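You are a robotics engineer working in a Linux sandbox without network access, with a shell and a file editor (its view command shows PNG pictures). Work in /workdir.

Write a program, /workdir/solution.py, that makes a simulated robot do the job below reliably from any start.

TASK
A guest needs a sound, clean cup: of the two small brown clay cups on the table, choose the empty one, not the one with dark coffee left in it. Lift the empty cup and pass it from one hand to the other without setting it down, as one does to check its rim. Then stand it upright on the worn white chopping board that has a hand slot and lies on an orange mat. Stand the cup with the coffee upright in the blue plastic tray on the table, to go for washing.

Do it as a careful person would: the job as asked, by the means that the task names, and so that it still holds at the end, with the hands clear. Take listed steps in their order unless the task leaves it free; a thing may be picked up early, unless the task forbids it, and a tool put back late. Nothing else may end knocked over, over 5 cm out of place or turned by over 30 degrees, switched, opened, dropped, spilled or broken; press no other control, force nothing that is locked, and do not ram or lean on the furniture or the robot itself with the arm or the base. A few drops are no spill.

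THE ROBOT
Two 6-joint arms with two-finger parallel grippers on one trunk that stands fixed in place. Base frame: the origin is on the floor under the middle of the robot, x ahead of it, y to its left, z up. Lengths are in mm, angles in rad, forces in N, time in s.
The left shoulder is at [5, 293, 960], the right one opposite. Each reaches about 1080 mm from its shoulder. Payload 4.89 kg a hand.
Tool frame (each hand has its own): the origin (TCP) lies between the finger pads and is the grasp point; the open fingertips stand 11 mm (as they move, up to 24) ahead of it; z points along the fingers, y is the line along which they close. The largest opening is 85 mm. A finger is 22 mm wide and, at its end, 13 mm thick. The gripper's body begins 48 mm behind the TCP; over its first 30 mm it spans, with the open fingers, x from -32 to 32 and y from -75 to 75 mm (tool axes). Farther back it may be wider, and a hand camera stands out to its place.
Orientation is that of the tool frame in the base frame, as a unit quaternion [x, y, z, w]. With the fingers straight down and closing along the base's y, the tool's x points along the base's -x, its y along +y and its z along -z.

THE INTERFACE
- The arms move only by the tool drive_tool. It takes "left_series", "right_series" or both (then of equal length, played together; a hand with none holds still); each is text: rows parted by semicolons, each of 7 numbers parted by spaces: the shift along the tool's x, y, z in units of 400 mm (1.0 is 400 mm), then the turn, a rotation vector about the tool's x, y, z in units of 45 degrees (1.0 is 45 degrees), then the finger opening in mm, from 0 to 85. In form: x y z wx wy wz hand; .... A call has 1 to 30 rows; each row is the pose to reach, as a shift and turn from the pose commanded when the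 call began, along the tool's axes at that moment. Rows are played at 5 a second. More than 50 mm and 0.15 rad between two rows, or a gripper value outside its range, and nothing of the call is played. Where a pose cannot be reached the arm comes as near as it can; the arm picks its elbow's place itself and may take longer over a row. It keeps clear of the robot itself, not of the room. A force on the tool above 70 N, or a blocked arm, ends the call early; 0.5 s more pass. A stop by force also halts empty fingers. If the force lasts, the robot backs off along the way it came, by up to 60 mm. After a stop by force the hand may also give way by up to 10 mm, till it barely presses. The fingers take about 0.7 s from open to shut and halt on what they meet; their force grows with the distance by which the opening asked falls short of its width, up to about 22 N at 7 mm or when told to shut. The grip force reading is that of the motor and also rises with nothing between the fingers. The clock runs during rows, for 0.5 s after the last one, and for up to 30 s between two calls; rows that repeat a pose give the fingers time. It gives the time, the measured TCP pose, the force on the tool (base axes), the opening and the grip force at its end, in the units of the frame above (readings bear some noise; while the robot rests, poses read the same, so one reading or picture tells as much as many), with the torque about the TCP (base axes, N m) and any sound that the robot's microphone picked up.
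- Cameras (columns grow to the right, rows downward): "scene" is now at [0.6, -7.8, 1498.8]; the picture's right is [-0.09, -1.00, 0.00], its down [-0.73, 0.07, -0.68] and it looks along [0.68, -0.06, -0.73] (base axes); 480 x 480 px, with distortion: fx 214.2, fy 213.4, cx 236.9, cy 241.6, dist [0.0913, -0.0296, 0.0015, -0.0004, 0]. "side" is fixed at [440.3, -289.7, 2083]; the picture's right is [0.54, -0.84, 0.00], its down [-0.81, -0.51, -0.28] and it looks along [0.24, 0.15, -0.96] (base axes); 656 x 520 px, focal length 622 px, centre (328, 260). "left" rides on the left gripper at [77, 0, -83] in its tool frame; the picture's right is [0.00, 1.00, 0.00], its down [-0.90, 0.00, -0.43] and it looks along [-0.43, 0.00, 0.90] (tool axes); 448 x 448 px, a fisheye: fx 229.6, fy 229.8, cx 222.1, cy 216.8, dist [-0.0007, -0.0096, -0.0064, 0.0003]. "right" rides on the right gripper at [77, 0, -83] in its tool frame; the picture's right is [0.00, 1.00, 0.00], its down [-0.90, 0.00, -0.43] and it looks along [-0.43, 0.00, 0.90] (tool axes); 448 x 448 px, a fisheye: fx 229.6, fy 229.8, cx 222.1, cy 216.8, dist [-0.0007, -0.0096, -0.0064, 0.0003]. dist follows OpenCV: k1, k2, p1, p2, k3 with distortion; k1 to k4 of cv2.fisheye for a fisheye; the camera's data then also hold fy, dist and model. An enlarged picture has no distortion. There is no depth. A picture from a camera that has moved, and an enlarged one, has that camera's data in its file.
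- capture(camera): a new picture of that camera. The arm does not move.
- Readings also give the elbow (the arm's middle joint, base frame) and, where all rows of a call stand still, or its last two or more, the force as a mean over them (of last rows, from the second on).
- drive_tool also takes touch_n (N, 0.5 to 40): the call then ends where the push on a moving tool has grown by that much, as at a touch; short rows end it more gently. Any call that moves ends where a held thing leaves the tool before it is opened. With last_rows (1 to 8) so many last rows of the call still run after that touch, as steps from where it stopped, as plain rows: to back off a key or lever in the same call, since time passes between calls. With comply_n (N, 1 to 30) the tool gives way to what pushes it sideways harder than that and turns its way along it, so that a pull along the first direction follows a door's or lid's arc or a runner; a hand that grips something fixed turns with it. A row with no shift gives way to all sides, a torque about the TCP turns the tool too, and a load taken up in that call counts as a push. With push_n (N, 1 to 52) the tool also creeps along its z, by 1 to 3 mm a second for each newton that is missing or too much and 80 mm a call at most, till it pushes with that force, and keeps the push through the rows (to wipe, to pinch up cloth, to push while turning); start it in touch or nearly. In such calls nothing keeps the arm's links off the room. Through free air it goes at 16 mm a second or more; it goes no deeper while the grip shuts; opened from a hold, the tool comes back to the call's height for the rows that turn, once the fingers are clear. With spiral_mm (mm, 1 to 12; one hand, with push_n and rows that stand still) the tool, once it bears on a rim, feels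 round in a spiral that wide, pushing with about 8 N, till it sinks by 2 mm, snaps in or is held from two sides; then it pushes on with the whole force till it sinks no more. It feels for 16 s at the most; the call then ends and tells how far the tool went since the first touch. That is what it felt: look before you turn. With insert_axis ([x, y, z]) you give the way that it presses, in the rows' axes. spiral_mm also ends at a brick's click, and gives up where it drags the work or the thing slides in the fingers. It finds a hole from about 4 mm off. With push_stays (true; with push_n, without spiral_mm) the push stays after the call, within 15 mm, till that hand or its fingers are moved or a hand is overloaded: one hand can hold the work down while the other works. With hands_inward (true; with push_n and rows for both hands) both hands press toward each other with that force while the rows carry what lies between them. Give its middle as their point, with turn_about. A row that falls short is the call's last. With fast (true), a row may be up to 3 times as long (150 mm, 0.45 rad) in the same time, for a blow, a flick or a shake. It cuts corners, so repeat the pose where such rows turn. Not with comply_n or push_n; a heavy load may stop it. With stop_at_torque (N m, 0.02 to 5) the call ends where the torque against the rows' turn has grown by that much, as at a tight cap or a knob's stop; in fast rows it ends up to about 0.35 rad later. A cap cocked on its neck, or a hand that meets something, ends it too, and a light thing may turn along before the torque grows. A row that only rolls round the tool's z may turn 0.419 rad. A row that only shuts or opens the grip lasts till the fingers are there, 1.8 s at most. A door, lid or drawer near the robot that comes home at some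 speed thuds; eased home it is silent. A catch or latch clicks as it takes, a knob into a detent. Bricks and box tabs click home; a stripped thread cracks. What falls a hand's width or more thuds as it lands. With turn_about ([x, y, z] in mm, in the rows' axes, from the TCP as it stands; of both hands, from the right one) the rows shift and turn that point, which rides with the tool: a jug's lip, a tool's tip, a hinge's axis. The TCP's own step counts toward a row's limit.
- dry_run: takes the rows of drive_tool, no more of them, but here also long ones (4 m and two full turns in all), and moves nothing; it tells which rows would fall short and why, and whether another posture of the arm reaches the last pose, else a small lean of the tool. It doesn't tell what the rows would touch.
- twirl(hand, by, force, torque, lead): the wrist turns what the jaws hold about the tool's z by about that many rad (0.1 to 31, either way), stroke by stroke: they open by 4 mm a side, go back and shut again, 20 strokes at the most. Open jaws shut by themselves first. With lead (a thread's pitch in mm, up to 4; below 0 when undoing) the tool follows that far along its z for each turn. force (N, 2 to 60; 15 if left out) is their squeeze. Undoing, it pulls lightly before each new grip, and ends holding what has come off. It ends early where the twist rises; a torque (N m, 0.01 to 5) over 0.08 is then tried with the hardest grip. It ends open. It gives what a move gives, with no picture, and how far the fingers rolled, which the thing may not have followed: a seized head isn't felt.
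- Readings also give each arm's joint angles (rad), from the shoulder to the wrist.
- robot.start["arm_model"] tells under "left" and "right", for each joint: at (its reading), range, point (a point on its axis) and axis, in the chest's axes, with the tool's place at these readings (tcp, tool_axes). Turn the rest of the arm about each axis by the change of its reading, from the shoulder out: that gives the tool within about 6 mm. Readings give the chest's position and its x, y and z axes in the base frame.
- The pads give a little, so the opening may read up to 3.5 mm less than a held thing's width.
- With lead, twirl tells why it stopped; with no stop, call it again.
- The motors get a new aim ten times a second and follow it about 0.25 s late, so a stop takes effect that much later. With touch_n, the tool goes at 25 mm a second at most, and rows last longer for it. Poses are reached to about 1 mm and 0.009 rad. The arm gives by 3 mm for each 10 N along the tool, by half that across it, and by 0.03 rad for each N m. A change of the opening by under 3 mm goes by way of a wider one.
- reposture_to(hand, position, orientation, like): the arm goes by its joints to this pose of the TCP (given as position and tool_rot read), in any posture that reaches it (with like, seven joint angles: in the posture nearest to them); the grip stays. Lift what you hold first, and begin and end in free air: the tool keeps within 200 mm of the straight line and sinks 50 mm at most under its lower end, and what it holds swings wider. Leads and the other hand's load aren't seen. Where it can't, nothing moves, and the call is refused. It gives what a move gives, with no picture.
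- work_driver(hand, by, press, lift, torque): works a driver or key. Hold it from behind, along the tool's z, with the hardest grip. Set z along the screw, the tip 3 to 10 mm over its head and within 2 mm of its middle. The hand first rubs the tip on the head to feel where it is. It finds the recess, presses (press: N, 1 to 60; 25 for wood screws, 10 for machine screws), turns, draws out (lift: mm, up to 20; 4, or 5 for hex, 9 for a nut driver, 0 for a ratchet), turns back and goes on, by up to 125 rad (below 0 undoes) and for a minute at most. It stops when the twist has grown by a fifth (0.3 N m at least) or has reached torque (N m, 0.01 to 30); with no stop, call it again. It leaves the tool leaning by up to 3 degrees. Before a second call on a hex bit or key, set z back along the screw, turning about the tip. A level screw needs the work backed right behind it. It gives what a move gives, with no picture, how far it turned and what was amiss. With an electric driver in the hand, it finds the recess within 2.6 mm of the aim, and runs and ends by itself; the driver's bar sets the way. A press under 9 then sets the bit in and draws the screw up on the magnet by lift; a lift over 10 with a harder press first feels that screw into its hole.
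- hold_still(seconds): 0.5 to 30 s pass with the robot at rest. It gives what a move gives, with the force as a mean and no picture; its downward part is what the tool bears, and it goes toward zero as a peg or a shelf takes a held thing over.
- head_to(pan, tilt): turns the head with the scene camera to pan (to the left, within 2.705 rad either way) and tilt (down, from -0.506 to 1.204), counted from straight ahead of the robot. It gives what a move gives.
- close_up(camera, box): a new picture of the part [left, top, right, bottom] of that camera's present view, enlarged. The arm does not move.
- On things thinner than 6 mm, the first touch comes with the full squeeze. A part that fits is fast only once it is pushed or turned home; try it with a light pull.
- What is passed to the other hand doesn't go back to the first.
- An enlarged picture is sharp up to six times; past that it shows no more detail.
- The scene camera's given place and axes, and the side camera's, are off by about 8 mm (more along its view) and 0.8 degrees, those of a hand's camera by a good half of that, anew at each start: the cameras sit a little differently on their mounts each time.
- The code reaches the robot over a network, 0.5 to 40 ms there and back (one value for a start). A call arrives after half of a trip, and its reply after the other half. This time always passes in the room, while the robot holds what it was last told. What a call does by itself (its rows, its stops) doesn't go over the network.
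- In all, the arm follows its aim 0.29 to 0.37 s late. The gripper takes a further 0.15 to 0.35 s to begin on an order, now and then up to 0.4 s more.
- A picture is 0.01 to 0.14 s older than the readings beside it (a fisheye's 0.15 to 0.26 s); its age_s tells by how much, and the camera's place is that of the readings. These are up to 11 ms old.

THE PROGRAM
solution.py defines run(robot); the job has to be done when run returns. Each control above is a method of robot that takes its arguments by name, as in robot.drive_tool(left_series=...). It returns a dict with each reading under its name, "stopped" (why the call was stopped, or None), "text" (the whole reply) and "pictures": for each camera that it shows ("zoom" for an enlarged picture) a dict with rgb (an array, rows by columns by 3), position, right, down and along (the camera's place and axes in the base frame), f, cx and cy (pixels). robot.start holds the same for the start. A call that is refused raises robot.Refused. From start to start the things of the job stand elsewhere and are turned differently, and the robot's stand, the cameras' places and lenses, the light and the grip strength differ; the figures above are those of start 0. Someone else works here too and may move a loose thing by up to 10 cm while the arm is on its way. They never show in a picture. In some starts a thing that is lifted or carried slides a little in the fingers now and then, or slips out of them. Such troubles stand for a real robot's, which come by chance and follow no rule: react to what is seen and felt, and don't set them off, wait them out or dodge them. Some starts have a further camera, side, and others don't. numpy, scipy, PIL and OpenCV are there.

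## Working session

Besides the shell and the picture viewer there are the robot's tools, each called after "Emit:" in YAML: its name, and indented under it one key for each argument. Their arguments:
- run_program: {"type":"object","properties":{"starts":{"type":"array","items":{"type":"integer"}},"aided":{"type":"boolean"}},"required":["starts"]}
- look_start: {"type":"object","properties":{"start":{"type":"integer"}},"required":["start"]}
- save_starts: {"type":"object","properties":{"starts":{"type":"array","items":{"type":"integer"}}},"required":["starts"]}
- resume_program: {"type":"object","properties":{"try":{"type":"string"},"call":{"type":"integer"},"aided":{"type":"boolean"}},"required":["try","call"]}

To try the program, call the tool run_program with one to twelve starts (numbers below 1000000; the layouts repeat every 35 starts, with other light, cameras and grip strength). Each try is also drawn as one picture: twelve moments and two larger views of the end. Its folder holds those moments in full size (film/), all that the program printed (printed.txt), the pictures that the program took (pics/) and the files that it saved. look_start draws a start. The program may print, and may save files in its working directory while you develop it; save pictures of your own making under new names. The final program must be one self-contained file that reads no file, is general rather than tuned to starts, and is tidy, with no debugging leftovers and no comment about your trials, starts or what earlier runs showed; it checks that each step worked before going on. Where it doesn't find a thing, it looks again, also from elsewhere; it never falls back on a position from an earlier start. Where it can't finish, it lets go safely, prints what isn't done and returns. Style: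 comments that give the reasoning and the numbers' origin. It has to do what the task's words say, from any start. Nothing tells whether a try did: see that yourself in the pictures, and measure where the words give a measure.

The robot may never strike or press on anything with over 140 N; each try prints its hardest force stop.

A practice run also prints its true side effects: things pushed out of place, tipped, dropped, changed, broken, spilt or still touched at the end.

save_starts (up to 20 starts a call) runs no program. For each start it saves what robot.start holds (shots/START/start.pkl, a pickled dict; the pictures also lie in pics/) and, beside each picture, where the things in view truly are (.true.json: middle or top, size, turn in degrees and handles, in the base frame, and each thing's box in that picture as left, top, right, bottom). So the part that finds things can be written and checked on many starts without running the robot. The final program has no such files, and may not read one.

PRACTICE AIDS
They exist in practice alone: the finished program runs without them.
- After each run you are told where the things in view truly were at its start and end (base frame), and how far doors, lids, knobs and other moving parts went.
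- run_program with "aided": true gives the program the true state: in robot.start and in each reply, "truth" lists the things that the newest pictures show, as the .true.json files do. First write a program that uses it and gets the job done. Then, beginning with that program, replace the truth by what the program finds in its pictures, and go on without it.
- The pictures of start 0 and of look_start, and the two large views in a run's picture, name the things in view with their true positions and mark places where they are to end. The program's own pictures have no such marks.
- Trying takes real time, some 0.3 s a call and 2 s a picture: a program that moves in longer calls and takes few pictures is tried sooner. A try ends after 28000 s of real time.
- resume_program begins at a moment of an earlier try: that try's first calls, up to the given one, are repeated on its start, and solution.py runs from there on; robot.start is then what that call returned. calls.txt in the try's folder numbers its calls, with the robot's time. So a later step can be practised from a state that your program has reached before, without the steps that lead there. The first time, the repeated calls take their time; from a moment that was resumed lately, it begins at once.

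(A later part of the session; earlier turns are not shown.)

Emit:
run_program:
  starts: [211216,211933,352784,380708,249129,639445,255859,229348,246795,460522,363671,45724]

```text
start 211216: the program ran to its end; ended at 142 s after 90 calls; force stops 0; side effects: none; picture: runs/030_start211216/film.png
truly, at the start (base frame, mm): clay salsa cup middle [608.0, 7.0, 926.0], turned -119.0 degrees; worn chopping board top [724.0, 373.0, 911.0], turned -93.0 degrees; clay salsa cup middle [758.0, -151.0, 926.0], turned -11.0 degrees; plastic tray middle [691.0, -455.0, 914.0], turned -86.0 degrees; worn chopping board middle [724.0, 373.0, 906.0], turned -93.0 degrees; third table drawer middle [734.0, 60.0, 782.0], slid to 0.0 (shut 0.0, open 330.0); non-slip mat middle [758.0, 488.0, 901.0], turned -85.0 degrees
truly, at the end (base frame, mm): clay salsa cup middle [724.0, 371.0, 937.0], turned -41.0 degrees; worn chopping board top [724.0, 373.0, 911.0], turned -93.0 degrees; clay salsa cup middle [689.0, -459.0, 930.0], turned -9.0 degrees; plastic tray middle [691.0, -455.0, 914.0], turned -86.0 degrees; worn chopping board middle [724.0, 373.0, 906.0], turned -93.0 degrees; non-slip mat middle [758.0, 488.0, 901.0], turned -85.0 degrees; fourth table drawer middle [734.0, -515.0, 782.0], slid to 0.0 (shut 0.0, open 330.0); kitchen timer dial middle [910.0, -670.0, 948.0], turned to 0.0 degrees (shut 0.0, open 355.0); kitchen timer middle [910.0, -670.0, 917.0], turned -90.0 degrees; tortilla press middle [970.0, -371.0, 967.0], turned -90.0 degrees; second table drawer middle [734.0, 635.0, 782.0], slid to 0.0 (shut 0.0, open 330.0)
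truly, parts that move: third table drawer slides from 0 (shut) to 330 (open) mm: 0 at the start, 0 to 0 on the way, 0 at the end; fourth table drawer slides from 0 (shut) to 330 (open) mm: 0 at the start, 0 to 0 on the way, 0 at the end; second table drawer slides from 0 (shut) to 330 (open) mm: 0 at the start, 0 to 0 on the way, 0 at the end; kitchen timer dial turns from 0 (shut) to 355 (open) degrees: 0 at the start, 0 to 0 on the way, 0 at the end; tortilla press lever turns from -1 (shut) to 112 (open) degrees: 112 at the start, 112 to 112 on the way, 112 at the end
Done.

start 211933: the program ran to its end; ended at 139 s after 89 calls; force stops 0; side effects: none; picture: runs/030_start211933/film.png
truly, at the start (base frame, mm): clay salsa cup middle [549.0, -65.0, 926.0], turned 113.0 degrees; worn chopping board top [674.0, 323.0, 911.0], turned -93.0 degrees; clay salsa cup middle [583.0, -204.0, 926.0], turned -3.0 degrees; plastic tray middle [635.0, -585.0, 914.0], turned 85.0 degrees; worn chopping board middle [674.0, 323.0, 906.0], turned -93.0 degrees; non-slip mat middle [708.0, 438.0, 901.0], turned -85.0 degrees; third table drawer middle [684.0, 10.0, 782.0], slid to 0.0 (shut 0.0, open 330.0)
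truly, at the end (base frame, mm): clay salsa cup middle [673.0, 324.0, 937.0], turned -174.0 degrees; worn chopping board top [674.0, 323.0, 911.0], turned -93.0 degrees; clay salsa cup middle [633.0, -590.0, 930.0], turned -2.0 degrees; plastic tray middle [635.0, -585.0, 914.0], turned 85.0 degrees; worn chopping board middle [674.0, 323.0, 906.0], turned -93.0 degrees; non-slip mat middle [708.0, 438.0, 901.0], turned -85.0 degrees; kitchen timer dial middle [860.0, -720.0, 948.0], turned to 0.0 degrees (shut 0.0, open 355.0); fourth table drawer middle [684.0, -565.0, 782.0], slid to 0.0 (shut 0.0, open 330.0); kitchen timer middle [860.0, -720.0, 917.0], turned -90.0 degrees; second table drawer middle [684.0, 585.0, 782.0], slid to 0.0 (shut 0.0, open 330.0)
truly, parts that move: third table drawer slides from 0 (shut) to 330 (open) mm: 0 at the start, 0 to 0 on the way, 0 at the end; fourth table drawer slides from 0 (shut) to 330 (open) mm: 0 at the start, 0 to 0 on the way, 0 at the end; second table drawer slides from 0 (shut) to 330 (open) mm: 0 at the start, 0 to 0 on the way, 0 at the end; kitchen timer dial turns from 0 (shut) to 355 (open) degrees: 0 at the start, 0 to 0 on the way, 0 at the end; tortilla press lever turns from -1 (shut) to 112 (open) degrees: 112 at the start, 112 to 112 on the way, 112 at the end
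Done.

start 352784: the program ran to its end; ended at 134 s after 87 calls; force stops 0; side effects: none; picture: runs/030_start352784/film.png
truly, at the start (base frame, mm): clay salsa cup middle [714.0, 91.0, 926.0], turned -159.0 degrees; worn chopping board top [724.0, 423.0, 911.0], turned -93.0 degrees; clay salsa cup middle [756.0, -84.0, 926.0], turned -137.0 degrees; plastic tray middle [700.0, -360.0, 914.0], turned -90.0 degrees; tortilla press lever middle [970.0, -101.0, 1170.0], turned to 112.0 degrees (shut -1.0, open 112.0)
truly, at the end (base frame, mm): clay salsa cup middle [722.0, 421.0, 937.0], turned -79.0 degrees; worn chopping board top [724.0, 423.0, 911.0], turned -93.0 degrees; clay salsa cup middle [700.0, -364.0, 930.0], turned -135.0 degrees; plastic tray middle [700.0, -360.0, 914.0], turned -90.0 degrees; worn chopping board middle [724.0, 423.0, 906.0], turned -93.0 degrees; non-slip mat middle [758.0, 538.0, 901.0], turned -85.0 degrees; fourth table drawer middle [734.0, -465.0, 782.0], slid to 0.0 (shut 0.0, open 330.0); tortilla press middle [970.0, -321.0, 967.0], turned -90.0 degrees; kitchen timer dial middle [910.0, -620.0, 948.0], turned to 0.0 degrees (shut 0.0, open 355.0); kitchen timer middle [910.0, -620.0, 917.0], turned -90.0 degrees; tortilla press lever middle [970.0, -101.0, 1170.0], turned to 112.0 degrees (shut -1.0, open 112.0); second table drawer middle [734.0, 685.0, 782.0], slid to 0.0 (shut 0.0, open 330.0)
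truly, parts that move: tortilla press lever turns from -1 (shut) to 112 (open) degrees: 112 at the start, 112 to 112 on the way, 112 at the end; fourth table drawer slides from 0 (shut) to 330 (open) mm: 0 at the start, 0 to 0 on the way, 0 at the end; kitchen timer dial turns from 0 (shut) to 355 (open) degrees: 0 at the start, 0 to 0 on the way, 0 at the end; second table drawer slides from 0 (shut) to 330 (open) mm: 0 at the start, 0 to 0 on the way, 0 at the end; third table drawer slides from 0 (shut) to 330 (open) mm: 0 at the start, 0 to 0 on the way, 0 at the end
Done.

start 380708: the program ran to its end; ended at 143 s after 89 calls; force stops 0; side effects: none; picture: runs/030_start380708/film.png
truly, at the start (base frame, mm): clay salsa cup middle [596.0, 29.0, 926.0], turned -134.0 degrees; worn chopping board top [674.0, 373.0, 911.0], turned -93.0 degrees; clay salsa cup middle [696.0, -169.0, 926.0], turned 23.0 degrees; plastic tray middle [645.0, -502.0, 914.0], turned 92.0 degrees; tortilla press lever middle [920.0, -151.0, 1170.0], turned to 112.0 degrees (shut -1.0, open 112.0); worn chopping board middle [674.0, 373.0, 906.0], turned -93.0 degrees
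truly, at the end (base frame, mm): clay salsa cup middle [676.0, 371.0, 937.0], turned -51.0 degrees; worn chopping board top [674.0, 373.0, 911.0], turned -93.0 degrees; clay salsa cup middle [646.0, -511.0, 930.0], turned 27.0 degrees; plastic tray middle [645.0, -502.0, 914.0], turned 92.0 degrees; worn chopping board middle [674.0, 373.0, 906.0], turned -93.0 degrees; non-slip mat middle [708.0, 488.0, 901.0], turned -85.0 degrees; fourth table drawer middle [684.0, -515.0, 782.0], slid to 0.0 (shut 0.0, open 330.0); kitchen timer dial middle [860.0, -670.0, 948.0], turned to 0.0 degrees (shut 0.0, open 355.0); kitchen timer middle [860.0, -670.0, 917.0], turned -90.0 degrees; tortilla press middle [920.0, -371.0, 967.0], turned -90.0 degrees; second table drawer middle [684.0, 635.0, 782.0], slid to 0.0 (shut 0.0, open 330.0)
truly, parts that move: tortilla press lever turns from -1 (shut) to 112 (open) degrees: 112 at the start, 112 to 112 on the way, 112 at the end; fourth table drawer slides from 0 (shut) to 330 (open) mm: 0 at the start, 0 to 0 on the way, 0 at the end; kitchen timer dial turns from 0 (shut) to 355 (open) degrees: 0 at the start, 0 to 0 on the way, 0 at the end; second table drawer slides from 0 (shut) to 330 (open) mm: 0 at the start, 0 to 0 on the way, 0 at the end; third table drawer slides from 0 (shut) to 330 (open) mm: 0 at the start, 0 to 0 on the way, 0 at the end
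Done.

start 249129: the program ran to its end; ended at 139 s after 91 calls; force stops 0; side effects: none; picture: runs/030_start249129/film.png
truly, at the start (base frame, mm): clay salsa cup middle [625.0, 14.0, 926.0], turned 25.0 degrees; worn chopping board top [724.0, 373.0, 911.0], turned -93.0 degrees; clay salsa cup middle [810.0, -19.0, 926.0], turned -16.0 degrees; plastic tray middle [680.0, -315.0, 914.0], turned 88.0 degrees; worn chopping board middle [724.0, 373.0, 906.0], turned -93.0 degrees; third table drawer middle [734.0, 60.0, 782.0], slid to 0.0 (shut 0.0, open 330.0)
truly, at the end (base frame, mm): clay salsa cup middle [724.0, 378.0, 937.0], turned 98.0 degrees; worn chopping board top [724.0, 373.0, 911.0], turned -93.0 degrees; clay salsa cup middle [684.0, -318.0, 930.0], turned -14.0 degrees; plastic tray middle [680.0, -315.0, 914.0], turned 88.0 degrees; worn chopping board middle [724.0, 373.0, 906.0], turned -93.0 degrees; non-slip mat middle [758.0, 488.0, 901.0], turned -85.0 degrees; tortilla press lever middle [970.0, -151.0, 1170.0], turned to 112.0 degrees (shut -1.0, open 112.0); tortilla press middle [970.0, -371.0, 967.0], turned -90.0 degrees; fourth table drawer middle [734.0, -515.0, 782.0], slid to 0.0 (shut 0.0, open 330.0)
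truly, parts that move: third table drawer slides from 0 (shut) to 330 (open) mm: 0 at the start, 0 to 0 on the way, 0 at the end; fourth table drawer slides from 0 (shut) to 330 (open) mm: 0 at the start, 0 to 0 on the way, 0 at the end; second table drawer slides from 0 (shut) to 330 (open) mm: 0 at the start, 0 to 0 on the way, 0 at the end; kitchen timer dial turns from 0 (shut) to 355 (open) degrees: 0 at the start, 0 to 0 on the way, 0 at the end; tortilla press lever turns from -1 (shut) to 112 (open) degrees: 112 at the start, 112 to 112 on the way, 112 at the end; kitchen scale tare button slides from 0 (shut) to 2 (open) mm: -0 at the start, -0 to -0 on the way, -0 at the end
Done.

start 639445: the program ran to its end; ended at 138 s after 94 calls; force stops 0; side effects: none; picture: runs/030_start639445/film.png
truly, at the start (base frame, mm): clay salsa cup middle [604.0, -9.0, 926.0], turned 130.0 degrees; worn chopping board top [724.0, 373.0, 911.0], turned -93.0 degrees; clay salsa cup middle [659.0, -167.0, 926.0], turned -47.0 degrees; plastic tray middle [675.0, -487.0, 914.0], turned 177.0 degrees
truly, at the end (base frame, mm): clay salsa cup middle [727.0, 374.0, 937.0], turned -142.0 degrees; worn chopping board top [724.0, 373.0, 911.0], turned -93.0 degrees; clay salsa cup middle [674.0, -494.0, 930.0], turned -43.0 degrees; plastic tray middle [675.0, -487.0, 914.0], turned 177.0 degrees; worn chopping board middle [724.0, 373.0, 906.0], turned -93.0 degrees; non-slip mat middle [758.0, 488.0, 901.0], turned -85.0 degrees; fourth table drawer middle [734.0, -515.0, 782.0], slid to 0.0 (shut 0.0, open 330.0); kitchen timer dial middle [910.0, -670.0, 948.0], turned to 0.0 degrees (shut 0.0, open 355.0); kitchen timer middle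 [910.0, -670.0, 917.0], turned -90.0 degrees; tortilla press middle [970.0, -371.0, 967.0], turned -90.0 degrees; second table drawer middle [734.0, 635.0, 782.0], slid to 0.0 (shut 0.0, open 330.0)
truly, parts that move: fourth table drawer slides from 0 (shut) to 330 (open) mm: 0 at the start, 0 to 0 on the way, 0 at the end; second table drawer slides from 0 (shut) to 330 (open) mm: 0 at the start, 0 to 0 on the way, 0 at the end; kitchen timer dial turns from 0 (shut) to 355 (open) degrees: 0 at the start, 0 to 0 on the way, 0 at the end; third table drawer slides from 0 (shut) to 330 (open) mm: 0 at the start, 0 to 0 on the way, 0 at the end; tortilla press lever turns from -1 (shut) to 112 (open) degrees: 112 at the start, 112 to 112 on the way, 112 at the end
Done.

start 255859: the program ran to its end; ended at 138 s after 88 calls; force stops 0; side effects: none; picture: runs/030_start255859/film.png
truly, at the start (base frame, mm): clay salsa cup middle [680.0, 18.0, 926.0], turned -163.0 degrees; worn chopping board top [724.0, 373.0, 911.0], turned -93.0 degrees; clay salsa cup middle [730.0, -150.0, 926.0], turned -90.0 degrees; plastic tray middle [660.0, -401.0, 914.0], turned -91.0 degrees
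truly, at the end (base frame, mm): clay salsa cup middle [726.0, 376.0, 937.0], turned -83.0 degrees; worn chopping board top [724.0, 373.0, 911.0], turned -93.0 degrees; clay salsa cup middle [674.0, -416.0, 930.0], turned -83.0 degrees; plastic tray middle [660.0, -401.0, 914.0], turned -91.0 degrees; worn chopping board middle [724.0, 373.0, 906.0], turned -93.0 degrees; non-slip mat middle [758.0, 488.0, 901.0], turned -85.0 degrees; fourth table drawer middle [734.0, -515.0, 782.0], slid to 0.0 (shut 0.0, open 330.0); tortilla press middle [970.0, -371.0, 967.0], turned -90.0 degrees; kitchen timer dial middle [910.0, -670.0, 948.0], turned to 0.0 degrees (shut 0.0, open 355.0)
truly, parts that move: fourth table drawer slides from 0 (shut) to 330 (open) mm: 0 at the start, 0 to 0 on the way, 0 at the end; second table drawer slides from 0 (shut) to 330 (open) mm: 0 at the start, 0 to 0 on the way, 0 at the end; kitchen timer dial turns from 0 (shut) to 355 (open) degrees: 0 at the start, 0 to 0 on the way, 0 at the end; tortilla press lever turns from -1 (shut) to 112 (open) degrees: 112 at the start, 112 to 112 on the way, 112 at the end; third table drawer slides from 0 (shut) to 330 (open) mm: 0 at the start, 0 to 0 on the way, 0 at the end
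Done.

start 229348: the program ran to its end; ended at 141 s after 89 calls; force stops 0; side effects: none; picture: runs/030_start229348/film.png
truly, at the start (base frame, mm): clay salsa cup middle [657.0, -13.0, 926.0], turned -8.0 degrees; worn chopping board top [724.0, 323.0, 911.0], turned -93.0 degrees; clay salsa cup middle [802.0, -161.0, 926.0], turned -89.0 degrees; plastic tray middle [700.0, -460.0, 914.0], turned -90.0 degrees; worn chopping board middle [724.0, 323.0, 906.0], turned -93.0 degrees
truly, at the end (base frame, mm): clay salsa cup middle [723.0, 324.0, 937.0], turned 66.0 degrees; worn chopping board top [724.0, 323.0, 911.0], turned -93.0 degrees; clay salsa cup middle [700.0, -470.0, 930.0], turned -90.0 degrees; plastic tray middle [700.0, -460.0, 914.0], turned -90.0 degrees; worn chopping board middle [724.0, 323.0, 906.0], turned -93.0 degrees; non-slip mat middle [758.0, 438.0, 901.0], turned -85.0 degrees; fourth table drawer middle [734.0, -565.0, 782.0], slid to 0.0 (shut 0.0, open 330.0); kitchen timer dial middle [910.0, -720.0, 948.0], turned to 0.0 degrees (shut 0.0, open 355.0); kitchen timer middle [910.0, -720.0, 917.0], turned -90.0 degrees; tortilla press middle [970.0, -421.0, 967.0], turned -90.0 degrees; tortilla press lever middle [970.0, -201.0, 1170.0], turned to 112.0 degrees (shut -1.0, open 112.0)
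truly, parts that move: fourth table drawer slides from 0 (shut) to 330 (open) mm: 0 at the start, 0 to 0 on the way, 0 at the end; second table drawer slides from 0 (shut) to 330 (open) mm: 0 at the start, 0 to 0 on the way, 0 at the end; kitchen timer dial turns from 0 (shut) to 355 (open) degrees: 0 at the start, 0 to 0 on the way, 0 at the end; tortilla press lever turns from -1 (shut) to 112 (open) degrees: 112 at the start, 112 to 112 on the way, 112 at the end; third table drawer slides from 0 (shut) to 330 (open) mm: 0 at the start, 0 to 0 on the way, 0 at the end; kitchen scale tare button slides from 0 (shut) to 2 (open) mm: -0 at the start, -0 to -0 on the way, -0 at the end
Done.

start 246795: the program ran to its end; ended at 142 s after 90 calls; force stops 0; side effects: none; picture: runs/030_start246795/film.png
truly, at the start (base frame, mm): clay salsa cup middle [632.0, 23.0, 926.0], turned -121.0 degrees; worn chopping board top [724.0, 373.0, 911.0], turned -93.0 degrees; clay salsa cup middle [798.0, -72.0, 926.0], turned -81.0 degrees; plastic tray middle [700.0, -410.0, 914.0], turned -90.0 degrees; worn chopping board middle [724.0, 373.0, 906.0], turned -93.0 degrees; non-slip mat middle [758.0, 488.0, 901.0], turned -85.0 degrees; tortilla press lever middle [970.0, -151.0, 1170.0], turned to 112.0 degrees (shut -1.0, open 112.0)
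truly, at the end (base frame, mm): clay salsa cup middle [722.0, 378.0, 937.0], turned -36.0 degrees; worn chopping board top [724.0, 373.0, 911.0], turned -93.0 degrees; clay salsa cup middle [696.0, -417.0, 930.0], turned -78.0 degrees; plastic tray middle [700.0, -410.0, 914.0], turned -90.0 degrees; worn chopping board middle [724.0, 373.0, 906.0], turned -93.0 degrees; non-slip mat middle [758.0, 488.0, 901.0], turned -85.0 degrees; fourth table drawer middle [734.0, -515.0, 782.0], slid to 0.0 (shut 0.0, open 330.0); tortilla press middle [970.0, -371.0, 967.0], turned -90.0 degrees; tortilla press lever middle [970.0, -151.0, 1170.0], turned to 112.0 degrees (shut -1.0, open 112.0); kitchen timer dial middle [910.0, -670.0, 948.0], turned to 0.0 degrees (shut 0.0, open 355.0); second table drawer middle [734.0, 635.0, 782.0], slid to 0.0 (shut 0.0, open 330.0); kitchen timer middle [910.0, -670.0, 917.0], turned -90.0 degrees
truly, parts that move: tortilla press lever turns from -1 (shut) to 112 (open) degrees: 112 at the start, 112 to 112 on the way, 112 at the end; fourth table drawer slides from 0 (shut) to 330 (open) mm: 0 at the start, 0 to 0 on the way, 0 at the end; second table drawer slides from 0 (shut) to 330 (open) mm: 0 at the start, 0 to 0 on the way, 0 at the end; kitchen timer dial turns from 0 (shut) to 355 (open) degrees: 0 at the start, 0 to 0 on the way, 0 at the end; third table drawer slides from 0 (shut) to 330 (open) mm: 0 at the start, 0 to 0 on the way, 0 at the end; kitchen scale tare button slides from 0 (shut) to 2 (open) mm: -0 at the start, -0 to -0 on the way, -0 at the end
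Done.

start 460522: the program ran to its end; ended at 133 s after 85 calls; force stops 0; side effects: none; picture: runs/030_start460522/film.png
truly, at the start (base frame, mm): clay salsa cup middle [714.0, 64.0, 926.0], turned -85.0 degrees; worn chopping board top [774.0, 373.0, 911.0], turned -93.0 degrees; clay salsa cup middle [780.0, -150.0, 926.0], turned -90.0 degrees; plastic tray middle [750.0, -410.0, 914.0], turned -90.0 degrees; worn chopping board middle [774.0, 373.0, 906.0], turned -93.0 degrees
truly, at the end (base frame, mm): clay salsa cup middle [773.0, 370.0, 937.0], turned -8.0 degrees; worn chopping board top [774.0, 373.0, 911.0], turned -93.0 degrees; clay salsa cup middle [744.0, -418.0, 930.0], turned -86.0 degrees; plastic tray middle [750.0, -410.0, 914.0], turned -90.0 degrees; worn chopping board middle [774.0, 373.0, 906.0], turned -93.0 degrees; non-slip mat middle [808.0, 488.0, 901.0], turned -85.0 degrees; fourth table drawer middle [784.0, -515.0, 782.0], slid to 0.0 (shut 0.0, open 330.0); kitchen timer dial middle [960.0, -670.0, 948.0], turned to 0.0 degrees (shut 0.0, open 355.0); tortilla press middle [1020.0, -371.0, 967.0], turned -90.0 degrees; kitchen timer middle [960.0, -670.0, 917.0], turned -90.0 degrees; tortilla press lever middle [1020.0, -151.0, 1170.0], turned to 112.0 degrees (shut -1.0, open 112.0); second table drawer middle [784.0, 635.0, 782.0], slid to 0.0 (shut 0.0, open 330.0)
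truly, parts that move: fourth table drawer slides from 0 (shut) to 330 (open) mm: 0 at the start, 0 to 0 on the way, 0 at the end; kitchen timer dial turns from 0 (shut) to 355 (open) degrees: 0 at the start, 0 to 0 on the way, 0 at the end; tortilla press lever turns from -1 (shut) to 112 (open) degrees: 112 at the start, 112 to 112 on the way, 112 at the end; second table drawer slides from 0 (shut) to 330 (open) mm: 0 at the start, 0 to 0 on the way, 0 at the end; third table drawer slides from 0 (shut) to 330 (open) mm: 0 at the start, 0 to 0 on the way, 0 at the end
Done.

start 363671: the program ran to its end; ended at 132 s after 85 calls; force stops 0; side effects: none; picture: runs/030_start363671/film.png
truly, at the start (base frame, mm): clay salsa cup middle [699.0, 13.0, 926.0], turned 164.0 degrees; worn chopping board top [724.0, 323.0, 911.0], turned -93.0 degrees; clay salsa cup middle [758.0, -215.0, 926.0], turned -73.0 degrees; plastic tray middle [700.0, -460.0, 914.0], turned -90.0 degrees; worn chopping board middle [724.0, 323.0, 906.0], turned -93.0 degrees; non-slip mat middle [758.0, 438.0, 901.0], turned -85.0 degrees; tortilla press lever middle [970.0, -201.0, 1170.0], turned to 112.0 degrees (shut -1.0, open 112.0)
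truly, at the end (base frame, mm): clay salsa cup middle [722.0, 324.0, 937.0], turned -127.0 degrees; worn chopping board top [724.0, 323.0, 911.0], turned -93.0 degrees; clay salsa cup middle [696.0, -460.0, 930.0], turned -73.0 degrees; plastic tray middle [700.0, -460.0, 914.0], turned -90.0 degrees; worn chopping board middle [724.0, 323.0, 906.0], turned -93.0 degrees; non-slip mat middle [758.0, 438.0, 901.0], turned -85.0 degrees; fourth table drawer middle [734.0, -565.0, 782.0], slid to 0.0 (shut 0.0, open 330.0); tortilla press middle [970.0, -421.0, 967.0], turned -90.0 degrees; kitchen timer dial middle [910.0, -720.0, 948.0], turned to 0.0 degrees (shut 0.0, open 355.0); kitchen timer middle [910.0, -720.0, 917.0], turned -90.0 degrees; tortilla press lever middle [970.0, -201.0, 1170.0], turned to 112.0 degrees (shut -1.0, open 112.0)
truly, parts that move: tortilla press lever turns from -1 (shut) to 112 (open) degrees: 112 at the start, 112 to 112 on the way, 112 at the end; fourth table drawer slides from 0 (shut) to 330 (open) mm: 0 at the start, 0 to 0 on the way, 0 at the end; second table drawer slides from 0 (shut) to 330 (open) mm: 0 at the start, 0 to 0 on the way, 0 at the end; kitchen timer dial turns from 0 (shut) to 355 (open) degrees: 0 at the start, 0 to 0 on the way, 0 at the end; third table drawer slides from 0 (shut) to 330 (open) mm: 0 at the start, 0 to 0 on the way, 0 at the end
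Done.

start 45724: the program ran to its end; ended at 137 s after 86 calls; force stops 0; side effects: none; picture: runs/030_start45724/film.png
truly, at the start (base frame, mm): clay salsa cup middle [760.0, -17.0, 926.0], turned -97.0 degrees; worn chopping board top [774.0, 373.0, 911.0], turned -93.0 degrees; clay salsa cup middle [807.0, -167.0, 926.0], turned -42.0 degrees; plastic tray middle [750.0, -410.0, 914.0], turned -90.0 degrees
truly, at the end (base frame, mm): clay salsa cup middle [772.0, 375.0, 937.0], turned -24.0 degrees; worn chopping board top [774.0, 373.0, 911.0], turned -93.0 degrees; clay salsa cup middle [751.0, -415.0, 930.0], turned -43.0 degrees; plastic tray middle [750.0, -410.0, 914.0], turned -90.0 degrees; worn chopping board middle [774.0, 373.0, 906.0], turned -93.0 degrees; non-slip mat middle [808.0, 488.0, 901.0], turned -85.0 degrees; fourth table drawer middle [784.0, -515.0, 782.0], slid to 0.0 (shut 0.0, open 330.0); tortilla press middle [1020.0, -371.0, 967.0], turned -90.0 degrees; kitchen timer dial middle [960.0, -670.0, 948.0], turned to 0.0 degrees (shut 0.0, open 355.0); kitchen timer middle [960.0, -670.0, 917.0], turned -90.0 degrees; tortilla press lever middle [1020.0, -151.0, 1170.0], turned to 112.0 degrees (shut -1.0, open 112.0)
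truly, parts that move: fourth table drawer slides from 0 (shut) to 330 (open) mm: 0 at the start, 0 to 0 on the way, 0 at the end; kitchen timer dial turns from 0 (shut) to 355 (open) degrees: 0 at the start, 0 to 0 on the way, 0 at the end; tortilla press lever turns from -1 (shut) to 112 (open) degrees: 112 at the start, 112 to 112 on the way, 112 at the end; third table drawer slides from 0 (shut) to 330 (open) mm: 0 at the start, 0 to 0 on the way, 0 at the end; second table drawer slides from 0 (shut) to 330 (open) mm: 0 at the start, 0 to 0 on the way, 0 at the end
Done.
```

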